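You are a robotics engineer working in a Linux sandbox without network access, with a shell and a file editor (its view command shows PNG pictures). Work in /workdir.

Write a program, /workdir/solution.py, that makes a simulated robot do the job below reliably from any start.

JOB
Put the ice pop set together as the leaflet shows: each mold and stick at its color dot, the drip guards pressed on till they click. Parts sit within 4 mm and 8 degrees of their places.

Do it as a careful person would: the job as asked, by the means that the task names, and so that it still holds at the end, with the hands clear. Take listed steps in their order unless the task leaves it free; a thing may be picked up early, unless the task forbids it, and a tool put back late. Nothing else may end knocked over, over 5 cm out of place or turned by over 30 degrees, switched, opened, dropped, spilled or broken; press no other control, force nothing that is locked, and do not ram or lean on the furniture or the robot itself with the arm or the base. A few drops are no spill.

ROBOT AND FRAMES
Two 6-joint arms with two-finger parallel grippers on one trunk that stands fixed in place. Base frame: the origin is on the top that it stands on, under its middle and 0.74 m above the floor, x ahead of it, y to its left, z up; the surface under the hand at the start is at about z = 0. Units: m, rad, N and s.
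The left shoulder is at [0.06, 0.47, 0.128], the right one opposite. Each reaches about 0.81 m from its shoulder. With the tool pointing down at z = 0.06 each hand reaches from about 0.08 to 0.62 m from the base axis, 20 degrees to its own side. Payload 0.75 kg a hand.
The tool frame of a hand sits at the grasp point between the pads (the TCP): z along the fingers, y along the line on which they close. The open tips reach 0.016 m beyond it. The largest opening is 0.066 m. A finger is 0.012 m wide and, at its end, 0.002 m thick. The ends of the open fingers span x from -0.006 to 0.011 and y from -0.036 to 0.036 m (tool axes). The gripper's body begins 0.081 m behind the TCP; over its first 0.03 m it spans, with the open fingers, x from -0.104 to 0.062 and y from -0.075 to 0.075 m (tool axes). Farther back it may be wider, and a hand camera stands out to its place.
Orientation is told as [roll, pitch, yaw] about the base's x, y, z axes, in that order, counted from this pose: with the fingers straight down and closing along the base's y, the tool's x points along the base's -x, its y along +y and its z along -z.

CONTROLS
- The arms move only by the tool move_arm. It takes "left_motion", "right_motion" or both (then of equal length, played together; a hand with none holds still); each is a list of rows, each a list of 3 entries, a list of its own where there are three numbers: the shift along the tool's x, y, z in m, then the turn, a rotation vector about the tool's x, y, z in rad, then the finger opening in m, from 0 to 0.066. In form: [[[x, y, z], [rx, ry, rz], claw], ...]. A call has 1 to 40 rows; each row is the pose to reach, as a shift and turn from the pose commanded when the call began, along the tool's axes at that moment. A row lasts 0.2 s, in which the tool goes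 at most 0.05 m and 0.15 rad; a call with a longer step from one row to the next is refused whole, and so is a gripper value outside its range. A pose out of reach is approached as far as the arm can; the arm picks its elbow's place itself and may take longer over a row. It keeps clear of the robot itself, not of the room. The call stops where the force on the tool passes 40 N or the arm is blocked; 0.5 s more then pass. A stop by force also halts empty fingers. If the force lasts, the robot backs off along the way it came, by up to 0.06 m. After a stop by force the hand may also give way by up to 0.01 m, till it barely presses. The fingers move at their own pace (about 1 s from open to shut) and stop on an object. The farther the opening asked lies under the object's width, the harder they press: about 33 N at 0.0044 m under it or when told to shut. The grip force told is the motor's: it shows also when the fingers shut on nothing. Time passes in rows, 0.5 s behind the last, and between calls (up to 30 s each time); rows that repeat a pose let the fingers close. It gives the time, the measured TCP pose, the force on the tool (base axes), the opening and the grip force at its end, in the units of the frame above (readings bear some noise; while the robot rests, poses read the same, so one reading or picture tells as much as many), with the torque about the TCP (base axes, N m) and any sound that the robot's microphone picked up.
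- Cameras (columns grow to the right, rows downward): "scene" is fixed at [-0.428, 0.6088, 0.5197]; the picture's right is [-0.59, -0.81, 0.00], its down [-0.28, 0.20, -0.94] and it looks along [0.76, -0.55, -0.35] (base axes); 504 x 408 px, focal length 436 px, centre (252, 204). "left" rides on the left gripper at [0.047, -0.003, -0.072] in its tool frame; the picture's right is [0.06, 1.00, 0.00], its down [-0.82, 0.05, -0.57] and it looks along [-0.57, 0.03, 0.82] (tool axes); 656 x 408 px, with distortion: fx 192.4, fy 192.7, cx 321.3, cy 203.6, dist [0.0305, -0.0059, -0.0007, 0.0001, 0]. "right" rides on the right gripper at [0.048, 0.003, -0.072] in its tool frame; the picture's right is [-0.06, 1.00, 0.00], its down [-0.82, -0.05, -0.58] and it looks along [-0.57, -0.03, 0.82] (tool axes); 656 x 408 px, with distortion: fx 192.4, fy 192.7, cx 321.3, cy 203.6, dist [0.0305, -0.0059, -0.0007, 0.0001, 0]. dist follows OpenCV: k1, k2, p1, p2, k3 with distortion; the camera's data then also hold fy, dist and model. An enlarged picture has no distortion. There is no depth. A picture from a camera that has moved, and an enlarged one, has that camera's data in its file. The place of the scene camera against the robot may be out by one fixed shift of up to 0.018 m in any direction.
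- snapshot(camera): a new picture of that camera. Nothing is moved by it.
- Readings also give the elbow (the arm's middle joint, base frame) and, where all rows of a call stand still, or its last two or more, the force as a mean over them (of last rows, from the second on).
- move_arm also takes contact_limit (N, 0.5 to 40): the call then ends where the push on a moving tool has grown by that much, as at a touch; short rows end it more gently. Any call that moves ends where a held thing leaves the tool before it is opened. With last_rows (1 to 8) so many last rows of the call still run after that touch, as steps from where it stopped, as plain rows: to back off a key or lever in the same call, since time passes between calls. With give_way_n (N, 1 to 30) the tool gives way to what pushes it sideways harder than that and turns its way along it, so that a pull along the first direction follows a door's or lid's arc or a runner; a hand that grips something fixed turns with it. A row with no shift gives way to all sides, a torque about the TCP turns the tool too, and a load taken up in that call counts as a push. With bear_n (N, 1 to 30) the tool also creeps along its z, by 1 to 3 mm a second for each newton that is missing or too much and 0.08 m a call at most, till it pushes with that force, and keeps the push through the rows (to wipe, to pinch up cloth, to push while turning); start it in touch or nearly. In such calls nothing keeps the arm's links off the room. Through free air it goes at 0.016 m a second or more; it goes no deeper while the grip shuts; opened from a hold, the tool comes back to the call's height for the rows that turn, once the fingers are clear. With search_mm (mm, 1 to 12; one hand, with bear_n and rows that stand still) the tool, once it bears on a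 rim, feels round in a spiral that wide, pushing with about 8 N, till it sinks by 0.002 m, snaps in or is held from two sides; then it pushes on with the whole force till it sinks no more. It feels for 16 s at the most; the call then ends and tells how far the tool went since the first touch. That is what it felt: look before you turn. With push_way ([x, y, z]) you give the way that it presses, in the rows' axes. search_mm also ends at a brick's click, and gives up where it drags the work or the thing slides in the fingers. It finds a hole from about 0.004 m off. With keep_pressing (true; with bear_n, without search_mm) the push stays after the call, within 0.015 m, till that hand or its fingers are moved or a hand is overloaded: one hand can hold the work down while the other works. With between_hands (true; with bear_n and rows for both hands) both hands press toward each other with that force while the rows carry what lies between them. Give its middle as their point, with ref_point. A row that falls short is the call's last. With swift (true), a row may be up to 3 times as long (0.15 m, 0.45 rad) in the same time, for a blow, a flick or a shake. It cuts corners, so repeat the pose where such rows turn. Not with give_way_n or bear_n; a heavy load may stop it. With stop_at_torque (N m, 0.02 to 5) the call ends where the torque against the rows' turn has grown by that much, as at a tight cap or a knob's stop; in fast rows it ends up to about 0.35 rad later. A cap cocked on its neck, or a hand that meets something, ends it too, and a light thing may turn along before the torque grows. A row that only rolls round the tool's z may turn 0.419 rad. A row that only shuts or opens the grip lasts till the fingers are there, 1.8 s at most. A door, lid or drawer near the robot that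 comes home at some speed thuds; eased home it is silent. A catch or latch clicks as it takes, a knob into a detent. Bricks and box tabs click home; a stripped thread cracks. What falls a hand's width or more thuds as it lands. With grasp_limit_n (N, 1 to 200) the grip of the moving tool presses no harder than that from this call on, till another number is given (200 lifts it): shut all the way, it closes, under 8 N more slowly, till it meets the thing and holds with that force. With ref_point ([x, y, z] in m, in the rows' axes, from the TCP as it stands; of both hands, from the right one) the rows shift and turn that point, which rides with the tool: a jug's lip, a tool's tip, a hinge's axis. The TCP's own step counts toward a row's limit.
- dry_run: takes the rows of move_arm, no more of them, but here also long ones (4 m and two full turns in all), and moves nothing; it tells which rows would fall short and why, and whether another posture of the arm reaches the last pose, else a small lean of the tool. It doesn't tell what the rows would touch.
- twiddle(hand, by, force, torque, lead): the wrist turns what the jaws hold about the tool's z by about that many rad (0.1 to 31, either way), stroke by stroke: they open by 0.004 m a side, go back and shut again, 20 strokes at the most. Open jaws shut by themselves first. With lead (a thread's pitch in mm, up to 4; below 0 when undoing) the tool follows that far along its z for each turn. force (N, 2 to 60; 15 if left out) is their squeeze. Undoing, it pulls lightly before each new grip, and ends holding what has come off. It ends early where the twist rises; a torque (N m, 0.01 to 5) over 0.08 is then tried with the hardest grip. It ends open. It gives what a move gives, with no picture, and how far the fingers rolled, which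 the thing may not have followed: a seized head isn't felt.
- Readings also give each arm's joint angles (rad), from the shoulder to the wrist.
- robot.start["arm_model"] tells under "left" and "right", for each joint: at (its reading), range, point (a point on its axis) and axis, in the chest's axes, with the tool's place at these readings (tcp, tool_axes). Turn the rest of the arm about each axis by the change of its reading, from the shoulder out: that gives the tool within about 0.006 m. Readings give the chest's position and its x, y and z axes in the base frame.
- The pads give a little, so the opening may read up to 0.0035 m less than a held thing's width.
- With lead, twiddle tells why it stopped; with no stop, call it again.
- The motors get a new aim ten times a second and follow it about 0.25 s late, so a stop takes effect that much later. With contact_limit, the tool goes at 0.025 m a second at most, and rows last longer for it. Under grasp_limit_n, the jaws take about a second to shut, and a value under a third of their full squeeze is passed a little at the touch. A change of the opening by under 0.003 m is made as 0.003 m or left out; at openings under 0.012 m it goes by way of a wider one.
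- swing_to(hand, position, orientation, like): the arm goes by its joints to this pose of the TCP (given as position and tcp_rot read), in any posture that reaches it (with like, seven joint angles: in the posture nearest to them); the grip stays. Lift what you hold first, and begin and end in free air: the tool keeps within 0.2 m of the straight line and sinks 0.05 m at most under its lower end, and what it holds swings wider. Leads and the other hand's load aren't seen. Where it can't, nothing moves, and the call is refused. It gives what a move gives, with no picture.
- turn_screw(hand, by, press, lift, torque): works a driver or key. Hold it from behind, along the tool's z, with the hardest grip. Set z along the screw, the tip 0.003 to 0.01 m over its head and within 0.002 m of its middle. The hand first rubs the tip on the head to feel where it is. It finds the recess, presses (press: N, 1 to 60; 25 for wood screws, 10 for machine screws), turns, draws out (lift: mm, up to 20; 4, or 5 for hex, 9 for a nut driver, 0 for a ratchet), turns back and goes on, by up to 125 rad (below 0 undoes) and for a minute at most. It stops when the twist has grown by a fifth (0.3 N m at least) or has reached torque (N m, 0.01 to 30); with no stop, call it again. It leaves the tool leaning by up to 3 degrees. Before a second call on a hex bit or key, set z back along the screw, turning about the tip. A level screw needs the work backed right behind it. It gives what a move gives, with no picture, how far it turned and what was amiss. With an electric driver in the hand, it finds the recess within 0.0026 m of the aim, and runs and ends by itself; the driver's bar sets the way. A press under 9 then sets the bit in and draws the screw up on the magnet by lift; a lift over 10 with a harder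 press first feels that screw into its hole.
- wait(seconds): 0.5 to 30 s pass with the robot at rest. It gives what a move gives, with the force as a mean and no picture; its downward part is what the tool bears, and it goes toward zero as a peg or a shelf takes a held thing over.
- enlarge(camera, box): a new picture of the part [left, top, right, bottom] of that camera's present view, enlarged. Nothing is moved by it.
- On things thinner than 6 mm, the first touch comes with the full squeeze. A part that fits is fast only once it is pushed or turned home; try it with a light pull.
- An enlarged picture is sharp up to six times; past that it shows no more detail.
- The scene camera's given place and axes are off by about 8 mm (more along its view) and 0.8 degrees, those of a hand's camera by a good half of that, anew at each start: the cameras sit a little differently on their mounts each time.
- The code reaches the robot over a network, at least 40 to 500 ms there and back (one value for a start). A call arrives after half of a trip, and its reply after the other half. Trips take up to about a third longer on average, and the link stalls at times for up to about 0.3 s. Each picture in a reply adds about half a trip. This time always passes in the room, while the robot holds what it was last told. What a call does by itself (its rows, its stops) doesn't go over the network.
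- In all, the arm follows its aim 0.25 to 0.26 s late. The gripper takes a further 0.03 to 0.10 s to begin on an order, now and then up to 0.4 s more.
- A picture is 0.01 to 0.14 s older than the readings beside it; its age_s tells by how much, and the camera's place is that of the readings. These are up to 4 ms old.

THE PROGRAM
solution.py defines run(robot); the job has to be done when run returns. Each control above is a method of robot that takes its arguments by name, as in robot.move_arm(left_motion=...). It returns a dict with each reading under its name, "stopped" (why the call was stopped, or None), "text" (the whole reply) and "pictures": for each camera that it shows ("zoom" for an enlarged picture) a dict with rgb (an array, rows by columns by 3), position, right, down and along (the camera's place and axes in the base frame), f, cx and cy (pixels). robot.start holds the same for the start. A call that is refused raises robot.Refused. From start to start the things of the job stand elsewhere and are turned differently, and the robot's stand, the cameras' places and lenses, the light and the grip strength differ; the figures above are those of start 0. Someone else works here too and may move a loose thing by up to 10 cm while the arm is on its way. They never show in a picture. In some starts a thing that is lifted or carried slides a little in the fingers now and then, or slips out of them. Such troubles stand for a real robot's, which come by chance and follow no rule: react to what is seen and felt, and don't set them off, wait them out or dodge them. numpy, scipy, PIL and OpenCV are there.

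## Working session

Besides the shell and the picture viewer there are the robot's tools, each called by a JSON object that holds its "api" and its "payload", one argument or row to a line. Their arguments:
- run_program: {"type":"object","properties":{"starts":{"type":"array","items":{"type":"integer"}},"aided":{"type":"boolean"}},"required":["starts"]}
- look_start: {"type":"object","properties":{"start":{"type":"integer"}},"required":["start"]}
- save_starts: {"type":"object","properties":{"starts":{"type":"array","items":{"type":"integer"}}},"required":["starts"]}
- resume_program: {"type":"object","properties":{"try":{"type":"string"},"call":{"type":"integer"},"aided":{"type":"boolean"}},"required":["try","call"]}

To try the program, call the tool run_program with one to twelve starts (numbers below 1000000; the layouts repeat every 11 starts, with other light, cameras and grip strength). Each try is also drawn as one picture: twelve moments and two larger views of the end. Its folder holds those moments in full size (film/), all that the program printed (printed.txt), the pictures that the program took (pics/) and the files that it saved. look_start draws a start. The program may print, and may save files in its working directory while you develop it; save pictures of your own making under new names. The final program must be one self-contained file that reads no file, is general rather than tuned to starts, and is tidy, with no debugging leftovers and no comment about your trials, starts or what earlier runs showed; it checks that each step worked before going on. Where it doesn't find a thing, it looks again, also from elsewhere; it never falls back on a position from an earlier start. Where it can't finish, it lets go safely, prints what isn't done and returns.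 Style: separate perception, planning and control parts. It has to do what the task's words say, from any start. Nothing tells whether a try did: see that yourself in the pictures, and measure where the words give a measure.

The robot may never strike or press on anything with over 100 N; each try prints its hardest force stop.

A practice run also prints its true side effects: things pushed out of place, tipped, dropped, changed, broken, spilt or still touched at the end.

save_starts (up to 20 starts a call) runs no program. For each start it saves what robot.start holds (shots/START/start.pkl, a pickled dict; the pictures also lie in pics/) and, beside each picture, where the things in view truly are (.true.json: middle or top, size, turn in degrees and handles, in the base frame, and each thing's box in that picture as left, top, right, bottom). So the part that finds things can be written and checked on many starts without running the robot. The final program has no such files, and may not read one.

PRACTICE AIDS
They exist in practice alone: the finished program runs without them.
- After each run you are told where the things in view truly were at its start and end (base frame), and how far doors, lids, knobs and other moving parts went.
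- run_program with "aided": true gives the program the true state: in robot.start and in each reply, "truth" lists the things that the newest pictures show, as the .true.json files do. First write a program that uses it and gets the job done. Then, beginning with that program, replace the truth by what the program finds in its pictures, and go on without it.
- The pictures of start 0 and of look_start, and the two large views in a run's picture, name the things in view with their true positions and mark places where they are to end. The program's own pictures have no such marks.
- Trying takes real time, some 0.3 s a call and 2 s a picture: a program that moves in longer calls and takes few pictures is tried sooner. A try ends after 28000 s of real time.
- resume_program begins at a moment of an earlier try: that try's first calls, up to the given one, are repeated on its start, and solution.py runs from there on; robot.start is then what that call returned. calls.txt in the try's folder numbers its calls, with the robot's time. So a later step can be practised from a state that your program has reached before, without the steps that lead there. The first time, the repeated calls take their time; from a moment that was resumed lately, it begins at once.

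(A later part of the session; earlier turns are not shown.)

View /workdir/pics/a.png

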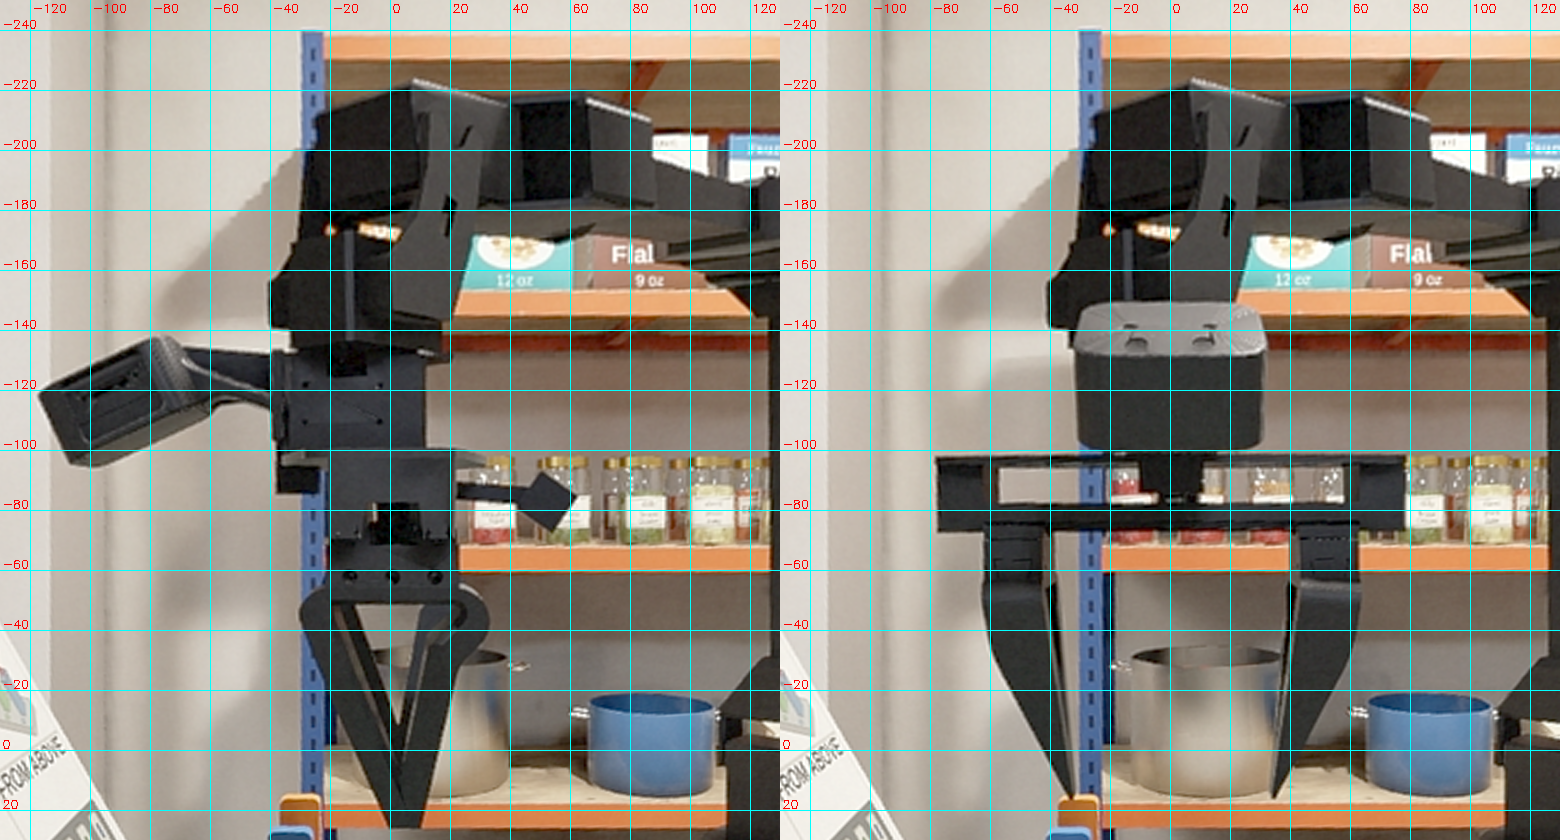

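```bash
cd /workdir && ls -la . dev runs && cat dev/lib.py
```

```text
.:
total 40
drwxr-xr-x  7 agent agent 4096 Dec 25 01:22 .
drwxr-xr-x 22 root  root  4096 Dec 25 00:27 ..
drwxr-xr-x  3 agent agent 4096 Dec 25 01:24 dev
drwxr-xr-x  2 agent agent 4096 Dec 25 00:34 pics
drwxr-xr-x 14 agent agent 4096 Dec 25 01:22 runs
drwxr-xr-x 22 agent agent 4096 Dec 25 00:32 shots
-rw-r--r--  1 agent agent 1000 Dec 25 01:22 solution.py
drwxr-xr-x  3 agent agent 4096 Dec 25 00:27 start0
-rw-r--r--  1 agent agent  553 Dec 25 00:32 summ.py

dev:
total 116940
drwxr-xr-x 3 agent agent      4096 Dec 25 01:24 .
drwxr-xr-x 7 agent agent      4096 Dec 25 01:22 ..
drwxr-xr-x 2 agent agent      4096 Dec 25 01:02 __pycache__
-rw-r--r-- 1 agent agent      1457 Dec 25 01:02 cal_start0.pkl
-rw-r--r-- 1 agent agent      1457 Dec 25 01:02 cal_start3.pkl
-rw-r--r-- 1 agent agent      7112 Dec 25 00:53 ef.py
-rw-r--r-- 1 agent agent      6143 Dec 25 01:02 lib.py
-rw-r--r-- 1 agent agent       653 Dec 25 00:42 mont.py
-rw-r--r-- 1 agent agent      1182 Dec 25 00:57 plot.py
-rw-r--r-- 1 agent agent 119670143 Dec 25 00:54 standviews.pkl
-rw-r--r-- 1 agent agent       486 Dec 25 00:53 t1.py
-rw-r--r-- 1 agent agent       888 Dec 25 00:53 t2.py
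-rw-r--r-- 1 agent agent      2425 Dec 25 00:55 t3.py
-rw-r--r-- 1 agent agent       723 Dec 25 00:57 t4.py
-rw-r--r-- 1 agent agent      1341 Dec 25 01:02 t5.py
-rw-r--r-- 1 agent agent       533 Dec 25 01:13 t6.py
-rw-r--r-- 1 agent agent       985 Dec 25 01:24 t7.py

runs:
total 56
drwxr-xr-x 14 agent agent 4096 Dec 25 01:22 .
drwxr-xr-x  7 agent agent 4096 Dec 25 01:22 ..
drwxr-xr-x  4 agent agent 4096 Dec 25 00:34 002_start1
drwxr-xr-x  4 agent agent 4096 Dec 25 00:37 003_start0
drwxr-xr-x  4 agent agent 4096 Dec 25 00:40 004_start0
drwxr-xr-x  4 agent agent 4096 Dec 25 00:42 005_start0
drwxr-xr-x  4 agent agent 4096 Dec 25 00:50 006_start0
drwxr-xr-x  4 agent agent 4096 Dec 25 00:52 006_start3
drwxr-xr-x  4 agent agent 4096 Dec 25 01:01 007_start0
drwxr-xr-x  4 agent agent 4096 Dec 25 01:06 008_start0
drwxr-xr-x  4 agent agent 4096 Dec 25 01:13 009_start0
drwxr-xr-x  4 agent agent 4096 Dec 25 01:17 010_start0
drwxr-xr-x  4 agent agent 4096 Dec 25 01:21 011_start0
drwxr-xr-x  4 agent agent 4096 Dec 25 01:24 012_start0
import numpy as np, pickle, time
from scipy.spatial.transform import Rotation as Rot
R0=np.diag([-1.,1,-1])
def mk(R,p):
    T=np.eye(4); T[:3,:3]=R; T[:3,3]=p; return T
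def rpy(r,p,y): return Rot.from_euler('xyz',[r,p,y]).as_matrix()@R0
def pose(r,h): return mk(rpy(*r[h+'_tcp_rot']),r[h+'_position'])
def rv(R): return Rot.from_matrix(R).as_rotvec()
def ex(v): return Rot.from_rotvec(v).as_matrix()
inv=np.linalg.inv
def Rx(a): return ex([a,0,0])
def Ry(a): return ex([0,a,0])
def Rz(a): return ex([0,0,a])
SG={'right':np.array([1,1,1,1,1,1.]),'left':np.array([-1,1,1,-1,1,-1.])}
SH={'right':np.array([0.06,-0.47,0.128]),'left':np.array([0.06,0.47,0.128])}
RT=np.array([[0,0,1],[0,1,0],[-1,0,0.]])
def q6(r,h): 
    q=np.array(r[h+'_joint angles']); return q[[0,1,3,4,5,6]]*SG[h]
def fk(q,h,full=False):
    R1=Rz(q[0]); R2=R1@Ry(q[1]); e=SH[h]+R2@[0.06,0,0.3]; R3=R2@Ry(q[2]-np.pi/2); w=e+R3@[0.3,0,0]
    R4=R3@Rx(q[3]); R5=R4@Ry(q[4]); R6=R5@Rx(q[5]); T=mk(R6@RT,w+R6@[0.2,0,0])
    if full: return T,[SH[h],SH[h],e,w,w,w],[R1[:,2],R2[:,1],R3[:,1],R4[:,0],R5[:,1],R6[:,0]]
    return T
def jac(q,h):
    T,P,A=fk(q,h,True)
    return np.array([np.r_[np.cross(a,T[:3,3]-p),a] for p,a in zip(P,A)]).T
def ik(T,h,like=None):
    w=T[:3,3]-0.2*T[:3,2]-SH[h]; q1=np.arctan2(w[1],w[0]); r=np.hypot(w[0],w[1]); d=np.linalg.norm(w)
    a=np.hypot(.06,.3); b=.3
    c=(a*a+b*b-d*d)/(2*a*b)
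    if abs(c)>1: return None
    el=np.arctan2(w[2],r)+np.arccos((a*a+d*d-b*b)/(2*a*d))
    q2=np.arctan2(.3,.06)-el
    fe=el-(np.pi-np.arccos(c))
    q3=-fe+np.pi/2-q2
    M=(Rz(q1)@Ry(-fe)).T@T[:3,:3]@RT.T
    q5=np.arccos(np.clip(M[0,0],-1,1)); q4=np.arctan2(M[1,0],-M[2,0]); q6_=np.arctan2(M[0,1],M[0,2])
    return np.array([q1,q2,q3,q4,q5,q6_])
class Bot:
    def __init__(s,robot):
        s.robot=robot; s.r=robot.start; s.log=[('start',{},robot.start,None)]; s.cmd={h:pose(s.r,h) for h in SG}; s.op={h:0.066 for h in SG}; s.truth=robot.start.get('truth')
    def call(s,name,**k):
        r=getattr(s.robot,name)(**k)
        if 'left_position' in r: s.r=r
        if r.get('truth'): s.truth=r['truth']
        s.log.append((name,k,r,{h:s.cmd[h].copy() for h in SG}))
        return r
    def path(s,h,Ts,op=None,**k):
        if op is not None: s.op[h]=op
        C=inv(s.cmd[h]); rows=[]
        for T in Ts:
            D=C@T; rows.append([[float(x) for x in D[:3,3]],[float(x) for x in rv(D[:3,:3])],s.op[h]])
        s.cmd[h]=Ts[-1].copy()
        r=s.call('move_arm',**{h+'_motion':rows},**k)
        if r['stopped']: print('STOPPED',r['stopped']); s.cmd[h]=pose(r,h)
        return r
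    def line(s,A,B,step=0.03,rstep=0.12):
        v=rv(A[:3,:3].T@B[:3,:3]); n=int(max(1,np.ceil(np.linalg.norm(B[:3,3]-A[:3,3])/step),np.ceil(np.linalg.norm(v)/rstep)))
        return [mk(A[:3,:3]@ex(v*(i+1)/n),A[:3,3]+(B[:3,3]-A[:3,3])*(i+1)/n) for i in range(n)]
    def goto(s,h,T,op=None,step=0.03,**k):
        return s.path(h,s.line(s.cmd[h],T,step),op,**k)
    def dither(s,h,amp,n=8):
        q=ik(s.cmd[h],h); Ts=[fk(q+np.array(amp)*(1-i/n)*(-1)**i,h) for i in range(n)]+[s.cmd[h]]
        return s.path(h,Ts)
    def qerr(s,h): return q6(s.r,h)-ik(s.cmd[h],h)
    def tau(s,h): return jac(q6(s.r,h),h).T@np.r_[s.r[h+'_wrist_force'],s.r[h+'_torque']]
    def snap(s,c): return s.call('snapshot',camera=c)['pictures'][c]
    def zoom(s,c,box): return s.call('enlarge',camera=c,box=[int(b) for b in box])['pictures']['zoom']
    def save(s): pickle.dump(s.log,open('log.pkl','wb'))
def campose(p): return mk(np.c_[p['right'],p['down'],p['along']],p['position'])
def proj(p,X,C=None):
    C=campose(p) if C is None else C
    Y=(np.atleast_2d(X)-C[:3,3])@C[:3,:3]; x=Y[:,0]/Y[:,2]; y=Y[:,1]/Y[:,2]
    if 'dist' in p:
        k1,k2,p1,p2,k3=p['dist']; r2=x*x+y*y; g=1+k1*r2+k2*r2*r2+k3*r2**3
        x,y=x*g+2*p1*x*y+p2*(r2+2*x*x),y*g+p1*(r2+2*y*y)+2*p2*x*y
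    return np.c_[p['f']*x+p['cx'],p.get('fy',p['f'])*y+p['cy']]
def zoomat(b,c,X,half):
    p=b.snap(c) if not hasattr(b,'lastp') or b.lastp[0]!=(c,b.r['clock']) else b.lastp[1]
    b.lastp=((c,b.r['clock']),p)
    u,v=proj(p,X)[0]; H,W=p['rgb'].shape[:2]; hw=half*W/H
    u=np.clip(u,hw,W-hw); v=np.clip(v,half,H-half)
    return b.zoom(c,[u-hw,v-half,u+hw,v+half])
def grav(q,h):
    T,P,A=fk(q,h,True); out=np.zeros(6)
    ms=[(1,0.8,(P[1]+P[2])/2+(P[2]-P[1])*0.18),(2,0.32,P[2]+(P[3]-P[2])*0.35),(3,0.41,P[2]+(P[3]-P[2])*0.83),(4,0.11,P[3]+T[:3,2]*0.046),(5,0.5,P[3]+T[:3,2]*0.11-T[:3,0]*0.01)]
    for k,m,c in ms:
        for j in range(k+1): out[j]+=np.cross(c-P[j],[0,0,-9.81*m])@A[j]
    return out
class Ctl:
    def __init__(s,b,h):
        s.b=b; s.h=h; s.c=np.array([0,-0.008,0,0,0,0.]); s.scale=np.ones(6)
    def half(s,q):
        g=grav(q,s.h); return s.scale*np.array([.0022,0.009+0.0012*g[1],.006,.0015,.002,.003])
    def sag(s,q): return np.array([0,-0.0025*(grav(q,s.h)[1]-4),0,0,0,0])
    def q(s):
        q=q6(s.b.r,s.h); J=jac(q,s.h)[:3]; e=np.array(s.b.r[s.h+'_position'])-fk(q,s.h)[:3,3]
        return q+J.T@np.linalg.solve(J@J.T+np.eye(3)*0.02,e)
    def run(s,qs,hold=2,center=True,**k):
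        q=s.q(); q0=q.copy(); d=np.zeros(6); rows=[]
        for x in qs:
            mv=np.abs(x-q)>0.0004; d=np.where(mv,np.sign(x-q),d); q=np.where(mv,x,q)
            rows.append(x+s.c+s.sag(x)+d*s.half(x))
        rows+=[rows[-1]]*hold
        if center: rows.append(x+s.c+s.sag(x))
        r=s.b.path(s.h,[fk(x,s.h) for x in rows],**k)
        e=qs[-1]-s.q(); s.c+=np.where(d!=0,e,0)*0.7
        return e,d
    def to(s,T,step=0.02,**k):
        A=fk(s.q(),s.h); v=rv(A[:3,:3].T@T[:3,:3]); L=max(np.linalg.norm(T[:3,3]-A[:3,3])/step,np.linalg.norm(v)/0.08); n=int(np.ceil(L*1.3))+1
        f=[1-(1-(i+1)/n)**1.3 for i in range(n)]
        return s.run([ik(mk(A[:3,:3]@ex(v*t),A[:3,3]+(T[:3,3]-A[:3,3])*t),s.h) for t in f],**k)
class Cal:
    def __init__(s,name): s.d=pickle.load(open(f'/workdir/dev/cal_{name}.pkl','rb')); s.S=s.d['S']
    def cmd(s,T,h):
        o,X,B,X0=s.d[h]; return fk(ik(inv(B)@T,h)-o,h)
    def tool(s,T,h):
        o,X,B,X0=s.d[h]; return B@fk(ik(T,h)+o,h)
    def cam(s,p,h):
        o,X,B,X0=s.d[h]; return s.tool(campose(p)@inv(X0),h)@X
```

```bash
cd /workdir && cat dev/ef.py dev/plot.py dev/mont.py summ.py; cat solution.py
```

```text
import sys; sys.path.insert(0,'/workdir/dev')
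from lib import *
import cv2
from scipy.optimize import least_squares
def rrect(a,b,r,nx,ny,nc):
    P=[];N=[]
    for k,(sx,sy) in enumerate([(1,1),(-1,1),(-1,-1),(1,-1)]):
        t=(k+(np.arange(nc)+.5)/nc)*np.pi/2; n=np.c_[np.cos(t),np.sin(t)]
        P.append(np.array([sx*(a-r),sy*(b-r)])+r*n); N.append(n)
        m=nx if k%2==0 else ny; u=1-2*(np.arange(m)+.5)/m
        if k%2==0: P.append(np.c_[sx*u*(a-r),np.full(m,sy*b)]); N.append(np.tile([0,sy],(m,1)))
        else: P.append(np.c_[np.full(m,sx*a),sy*u*(b-r)]); N.append(np.tile([sx,0],(m,1)))
    return np.vstack(P),np.vstack(N).astype(float)
def loop(a,b,r,z,nx,ny,nc,c=(0,0)):
    P,N=rrect(a,b,r,nx,ny,nc)
    return np.c_[P+c,np.full(len(P),z)],np.c_[-N[:,1],N[:,0],np.zeros(len(P))],np.c_[N,np.zeros(len(P))]
def prep(p):
    if 'f32' not in p:
        p['f32']=cv2.GaussianBlur(p['rgb'].astype(np.float32),(0,0),0.7)
    return p['f32']
OFF=0.5
def pr(p,X,C): return proj(p,X,C)-OFF
def normals(p,P,Tn,C):
    u=pr(p,P,C); t=pr(p,P+1e-4*Tn,C)-u; t/=np.linalg.norm(t,axis=1)[:,None]+1e-12
    return u,np.c_[t[:,1],-t[:,0]],t
def search(p,u,n,t,L,sig=None,thr=2.5):
    im=prep(p); s=np.arange(-L-1,L+1.01,0.5)
    pf=0
    for w in (-1,0,1):
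        g=(u[:,None]+s[None,:,None]*n[:,None]+w*t[:,None]).astype(np.float32)
        pf=pf+cv2.remap(im,g[...,0],g[...,1],cv2.INTER_LINEAR,borderMode=cv2.BORDER_REPLICATE)/3
    G=np.linalg.norm(pf[:,2:]-pf[:,:-2],axis=2); ss=s[1:-1]
    pk=(G[:,1:-1]>=G[:,2:])&(G[:,1:-1]>G[:,:-2])
    sc=np.minimum(G[:,1:-1],25)*pk*np.exp(-ss[1:-1]**2/(2*(sig or L*0.7)**2))
    i=sc.argmax(1)+1; r=np.arange(len(u)); a,b,c=G[r,i-1],G[r,i],G[r,i+1]
    d=ss[i]+0.25*(a-c)/np.minimum(a-2*b+c,-1e-6)
    H,W=im.shape[:2]
    ok=(sc.max(1)>0)&(b>thr)&(u[:,0]>3)&(u[:,0]<W-4)&(u[:,1]>3)&(u[:,1]<H-4)
    return np.where(ok,d,0),ok,b
def upd(T,x): return T@mk(ex(x[3:6]),x[:3])
def fitpose(p,model,C,Ls,mask=None):
    for L in Ls:
        P,Tn,vis=model(C[:3,3]); P=P[vis];Tn=Tn[vis]
        z=((P-C[:3,3])@C[:3,2])>0.02; P=P[z];Tn=Tn[z]
        u,n,t=normals(p,P,Tn,C); d,ok,g=search(p,u,n,t,L)
        if mask is not None: ok&=~mask[np.clip(u[:,1].round().astype(int),0,mask.shape[0]-1),np.clip(u[:,0].round().astype(int),0,mask.shape[1]-1)]
        if ok.sum()<20: return C,0,9
        tg=(u+d[:,None]*n)[ok]; P=P[ok]; n=n[ok]
        f=lambda x: ((pr(p,P,inv(upd(inv(C),x)))-tg)*n).sum(1)
        s=least_squares(f,np.zeros(6),loss='cauchy',f_scale=max(0.3,L/5),x_scale=[.001]*3+[.01]*3,max_nfev=10)
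        C=inv(upd(inv(C),s.x))
    r=np.abs(s.fun); return C,(r<0.6).sum(),np.median(r)
def overlay(p,model,C,scale=2,crop=True):
    im=cv2.resize(p['rgb'],None,fx=scale,fy=scale,interpolation=cv2.INTER_CUBIC)
    P,Tn,vis=model(C[:3,3]); u=(pr(p,P[vis],C)+.5)*scale-.5
    for a in u:
        if np.abs(a).max()<1e4: cv2.circle(im,tuple(np.round(a*16).astype(int)),12,(255,0,255),-1,cv2.LINE_AA,4)
    return im
def views(run):
    L=pickle.load(open(f'/workdir/runs/{run}/log.pkl','rb')); out=[]; r=L[0][2]; last=None
    for name,k,rep,cmd in L:
        if 'left_position' in rep: r=rep
        if name in('snapshot','enlarge'):
            p=list(rep['pictures'].values())[0]; out.append(dict(h=k['camera'],p=p,r=r,cmd=cmd,zoom=name=='enlarge',truth=rep.get('truth')))
    return L[0][2],out
def fingermask(p,h):
    m=np.zeros(p['rgb'].shape[:2],np.uint8)
    g=cv2.GaussianBlur(p['rgb'].max(2),(0,0),2)<45
    g[:130]=0
    return cv2.dilate(g.astype(np.uint8),np.ones((7,7)))>0
SD=dict(a=.13,b=.05,r=.008,pitch=.06,sa=.0115,sb=.0225,sr=.003,sy=.006,dy=-.033,dr=.007)
def stand(D):
    def m(cam):
        out=[]
        P,T,N=loop(D['a'],D['b'],D['r'],.018,50,20,3); out.append((P,T,((cam-P)*N).sum(1)<0))
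        for i in range(4):
            x=(i-1.5)*D['pitch']
            P,T,N=loop(D['sa'],D['sb'],D['sr'],.018,6,12,2,(x,D['sy'])); out.append((P,T,np.ones(len(P),bool)))
            P,T,N=loop(D['dr'],D['dr'],D['dr'],.0184,0,0,5,(x,D['dy'])); out.append((P,T,np.ones(len(P),bool)))
        return [np.concatenate(x) for x in zip(*out)]
    return m
def truthpose(t,dz=None):
    return mk(Rz(np.radians(t['yaw'])),[t['centre'][0],t['centre'][1],0 if dz is None else dz])
def edt(p):
    if 'edt' not in p:
        im=cv2.GaussianBlur(p['rgb'],(0,0),1.0)
        e=np.max([cv2.Canny(im[...,k],20,45) for k in range(3)],0)
        p['edt']=cv2.distanceTransform((e==0).astype(np.uint8),cv2.DIST_L2,3)
    return p['edt']
def rotsearch(p,model,C,mask,top=6,rng=0.16,step=0.012):
    P,Tn,vis=model(C[:3,3]); P=P[vis][::2]; D=np.minimum(edt(p),4); D=np.where(mask,2.2,D)
    Y=(P-C[:3,3])@C[:3,:3]; Y=Y[Y[:,2]>0.03]; ax=Y.mean(0); ax/=np.linalg.norm(ax); e1=np.cross(ax,[0,1,0]); e1/=np.linalg.norm(e1); e2=np.cross(ax,e1)
    g=np.arange(-rng,rng+1e-9,step); W=np.array([a*e1+b*e2+c*ax for a in g for b in g for c in np.arange(-.12,.121,.03)])
    Rs=Rot.from_rotvec(W).as_matrix(); Z=np.einsum('kij,nj->kni',Rs,Y).reshape(-1,3)
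    u=np.round(pr(p,Z,np.eye(4))).astype(int); H,Wd=D.shape
    ok=(u[:,0]>=0)&(u[:,0]<Wd)&(u[:,1]>=0)&(u[:,1]<H)
    c=np.where(ok,D[np.clip(u[:,1],0,H-1),np.clip(u[:,0],0,Wd-1)],2.4).reshape(len(W),-1).mean(1)
    out=[];used=[]
    for i in np.argsort(c):
        if all(np.linalg.norm(W[i]-w)>0.04 for w in used):
            used.append(W[i]); out.append(C@mk(Rs[i].T,[0,0,0]))
            if len(out)>=top: break
    return out
def bundle(items,mkmodel,D,free,Ls=(3,2,2)):
    D=dict(D)
    for L in Ls:
        obs=[]
        for it in items:
            p,C=it['p'],it['C']; P,Tn,vis=mkmodel(D)(C[:3,3]); vis=vis&(((P-C[:3,3])@C[:3,2])>0.02)
            u,n,t=normals(p,P[vis],Tn[vis],C); d,ok,g=search(p,u,n,t,L)
            if it.get('mask') is not None:
                m=it['mask']; ok&=~m[np.clip(u[:,1].round().astype(int),0,m.shape[0]-1),np.clip(u[:,0].round().astype(int),0,m.shape[1]-1)]
            obs.append((np.flatnonzero(vis)[ok],(u+d[:,None]*n)[ok],n[ok]))
        for gn in range(4):
            nf=len(free); N=nf+6*len(items); H=np.zeros((N,N)); g=np.zeros(N); rs=[]
            for j,(it,(idx,tg,n)) in enumerate(zip(items,obs)):
                C=it['C']; p=it['p']; P=mkmodel(D)(C[:3,3])[0][idx]
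                f=lambda P,C:((pr(p,P,C)-tg)*n).sum(1)
                r=f(P,C); J=[]
                for k in free:
                    E=dict(D); E[k]+=1e-6; J.append((f(mkmodel(E)(C[:3,3])[0][idx],C)-r)/1e-6)
                for k in range(6): J.append((f(P,inv(upd(inv(C),np.eye(6)[k]*1e-6)))-r)/1e-6)
                J=np.array(J).T; w=1/(1+(r/(0.2*L))**2); ii=np.r_[np.arange(nf),nf+6*j+np.arange(6)]
                H[np.ix_(ii,ii)]+=J.T@(J*w[:,None]); g[ii]+=J.T@(w*r); rs.append(r)
            x=-np.linalg.solve(H+np.eye(N)*1e1,g)
            for i,k in enumerate(free): D[k]+=x[i]
            for j,it in enumerate(items): it['C']=inv(upd(inv(it['C']),x[nf+6*j:nf+6*j+6]))
        sd=np.sqrt(np.diag(np.linalg.inv(H+np.eye(N)*1e1)))[:nf]*0.3
        print('med',np.round(np.median(np.abs(np.concatenate(rs))),3),{k:'%.2f(%.2f)'%(D[k]*1000,s*1000) for k,s in zip(free,sd)})
    return D
import numpy as np, cv2
def panel(series,title='',size=(300,210),line=False):
    W,H=size; im=np.full((H,W,3),255,np.uint8)
    X=np.concatenate([np.ravel(s[0]) for s in series]); Y=np.concatenate([np.ravel(s[1]) for s in series])
    x0,x1,y0,y1=X.min(),X.max()+1e-9,Y.min(),Y.max()+1e-9
    f=lambda x,y:(int(45+(x-x0)/(x1-x0)*(W-55)),int(H-20-(y-y0)/(y1-y0)*(H-40)))
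    for t in np.linspace(0,1,5):
        y=y0+t*(y1-y0); cv2.line(im,f(x0,y),f(x1,y),(220,220,220)); cv2.putText(im,'%.3g'%y,(0,f(x0,y)[1]+3),0,.33,(0,0,0))
        x=x0+t*(x1-x0); cv2.putText(im,'%.3g'%x,(f(x,y0)[0]-12,H-5),0,.33,(0,0,0))
    for x,y,c in series:
        pts=[f(a,b) for a,b in zip(x,y)]
        for p in pts: cv2.circle(im,p,2,c,-1)
        if line: cv2.polylines(im,[np.array(pts)],False,c)
    cv2.putText(im,title,(50,12),0,.4,(0,0,0)); return im
def grid(ims,cols,out='/workdir/pics/a.png'):
    H=max(i.shape[0] for i in ims); W=max(i.shape[1] for i in ims)
    ims=[np.pad(i,((0,H-i.shape[0]),(0,W-i.shape[1]),(0,0))) for i in ims]
    ims=ims+[np.zeros_like(ims[0])]*(-len(ims)%cols)
    cv2.imwrite(out,np.vstack([np.hstack(ims[i:i+cols]) for i in range(0,len(ims),cols)])[...,::-1])
import sys,glob
from PIL import Image,ImageDraw
def mont(files,out,cols=3,scale=1.0):
    ims=[Image.open(f).convert('RGB') for f in files]
    ims=[i.resize((int(i.width*scale),int(i.height*scale)),Image.LANCZOS) for i in ims]
    W=max(i.width for i in ims); H=max(i.height for i in ims); R=(len(ims)+cols-1)//cols
    M=Image.new('RGB',(W*cols,H*R))
    for k,(i,f) in enumerate(zip(ims,files)):
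        M.paste(i,((k%cols)*W,(k//cols)*H)); ImageDraw.Draw(M).text(((k%cols)*W+3,(k//cols)*H+3),f.split('/')[-1],fill=(255,255,0))
    M.save(out)
if __name__=='__main__':
    mont(sys.argv[3:],'/workdir/pics/a.png',int(sys.argv[1]),float(sys.argv[2]))
import json,sys,pickle
for s in range(0,20):
    T={}
    for c in ['scene','left','right']:
        for t in json.load(open(f'shots/{s}/pics/000_{c}.true.json'))['things']:
            T[(t['name'],tuple(t['centre']))]=t
    d=pickle.load(open(f'shots/{s}/start.pkl','rb'))
    print('== start',s, 'L',d['left_position'],'R',d['right_position'],'scene',d['pictures']['scene']['position'], d['chest position'])
    if s>=13: continue
    for k in sorted(T):
        t=T[k]; print('  ',t['name'],t['centre'],t['size'],t['yaw'],t['tilt'],t['foot_top_z'])
import sys; sys.path.insert(0,'/workdir/dev')
from lib import *
np.set_printoptions(precision=1,suppress=True,linewidth=150)
def run(robot):
    b=Bot(robot); K=Cal('start0'); C={h:Ctl(b,h) for h in SG}
    def go(h,T,n=1,**k):
        for i in range(n): C[h].to(K.cmd(T,h),**k)
    def grip(h,op,**k): r=b.path(h,[b.cmd[h]]*2,op=op,**k)
    def z(h,X,half):
        p=b.snap(h); Cm=K.cam(p,h); u,v=proj(p,X,Cm)[0]; hw=half*656/408
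        u=np.clip(u,hw,656-hw); v=np.clip(v,half,408-half); b.zoom(h,[u-hw,v-half,u+hw,v+half])
    h='right'
    go(h,mk(R0,[0.3,-0.2,0.2]))
    az=-np.pi/2; Rt=Rz(az)@Ry(-1.25)@R0
    go('left',mk(Rz(az)@R0,[0.3,0.2,0.25])); go('left',mk(Rt,[0.3,0.1,0.3]),2)
    for a in [0,1.57,0.8,-0.8]:
        if a==-0.8: go(h,mk(R0,[0.3,-0.2,0.2]))
        go(h,mk(Rz(a)@R0,[0.3,-0.2,0.2]),2); z('left',[0.3,-0.2,0.29],85);  z('left',[0.3,-0.2,0.235],40)
    for op in [0.066,0.036,0.01]:
        grip('left',op); b.snap('left'); b.zoom('left',[200,130,440,280])
    b.save()
```

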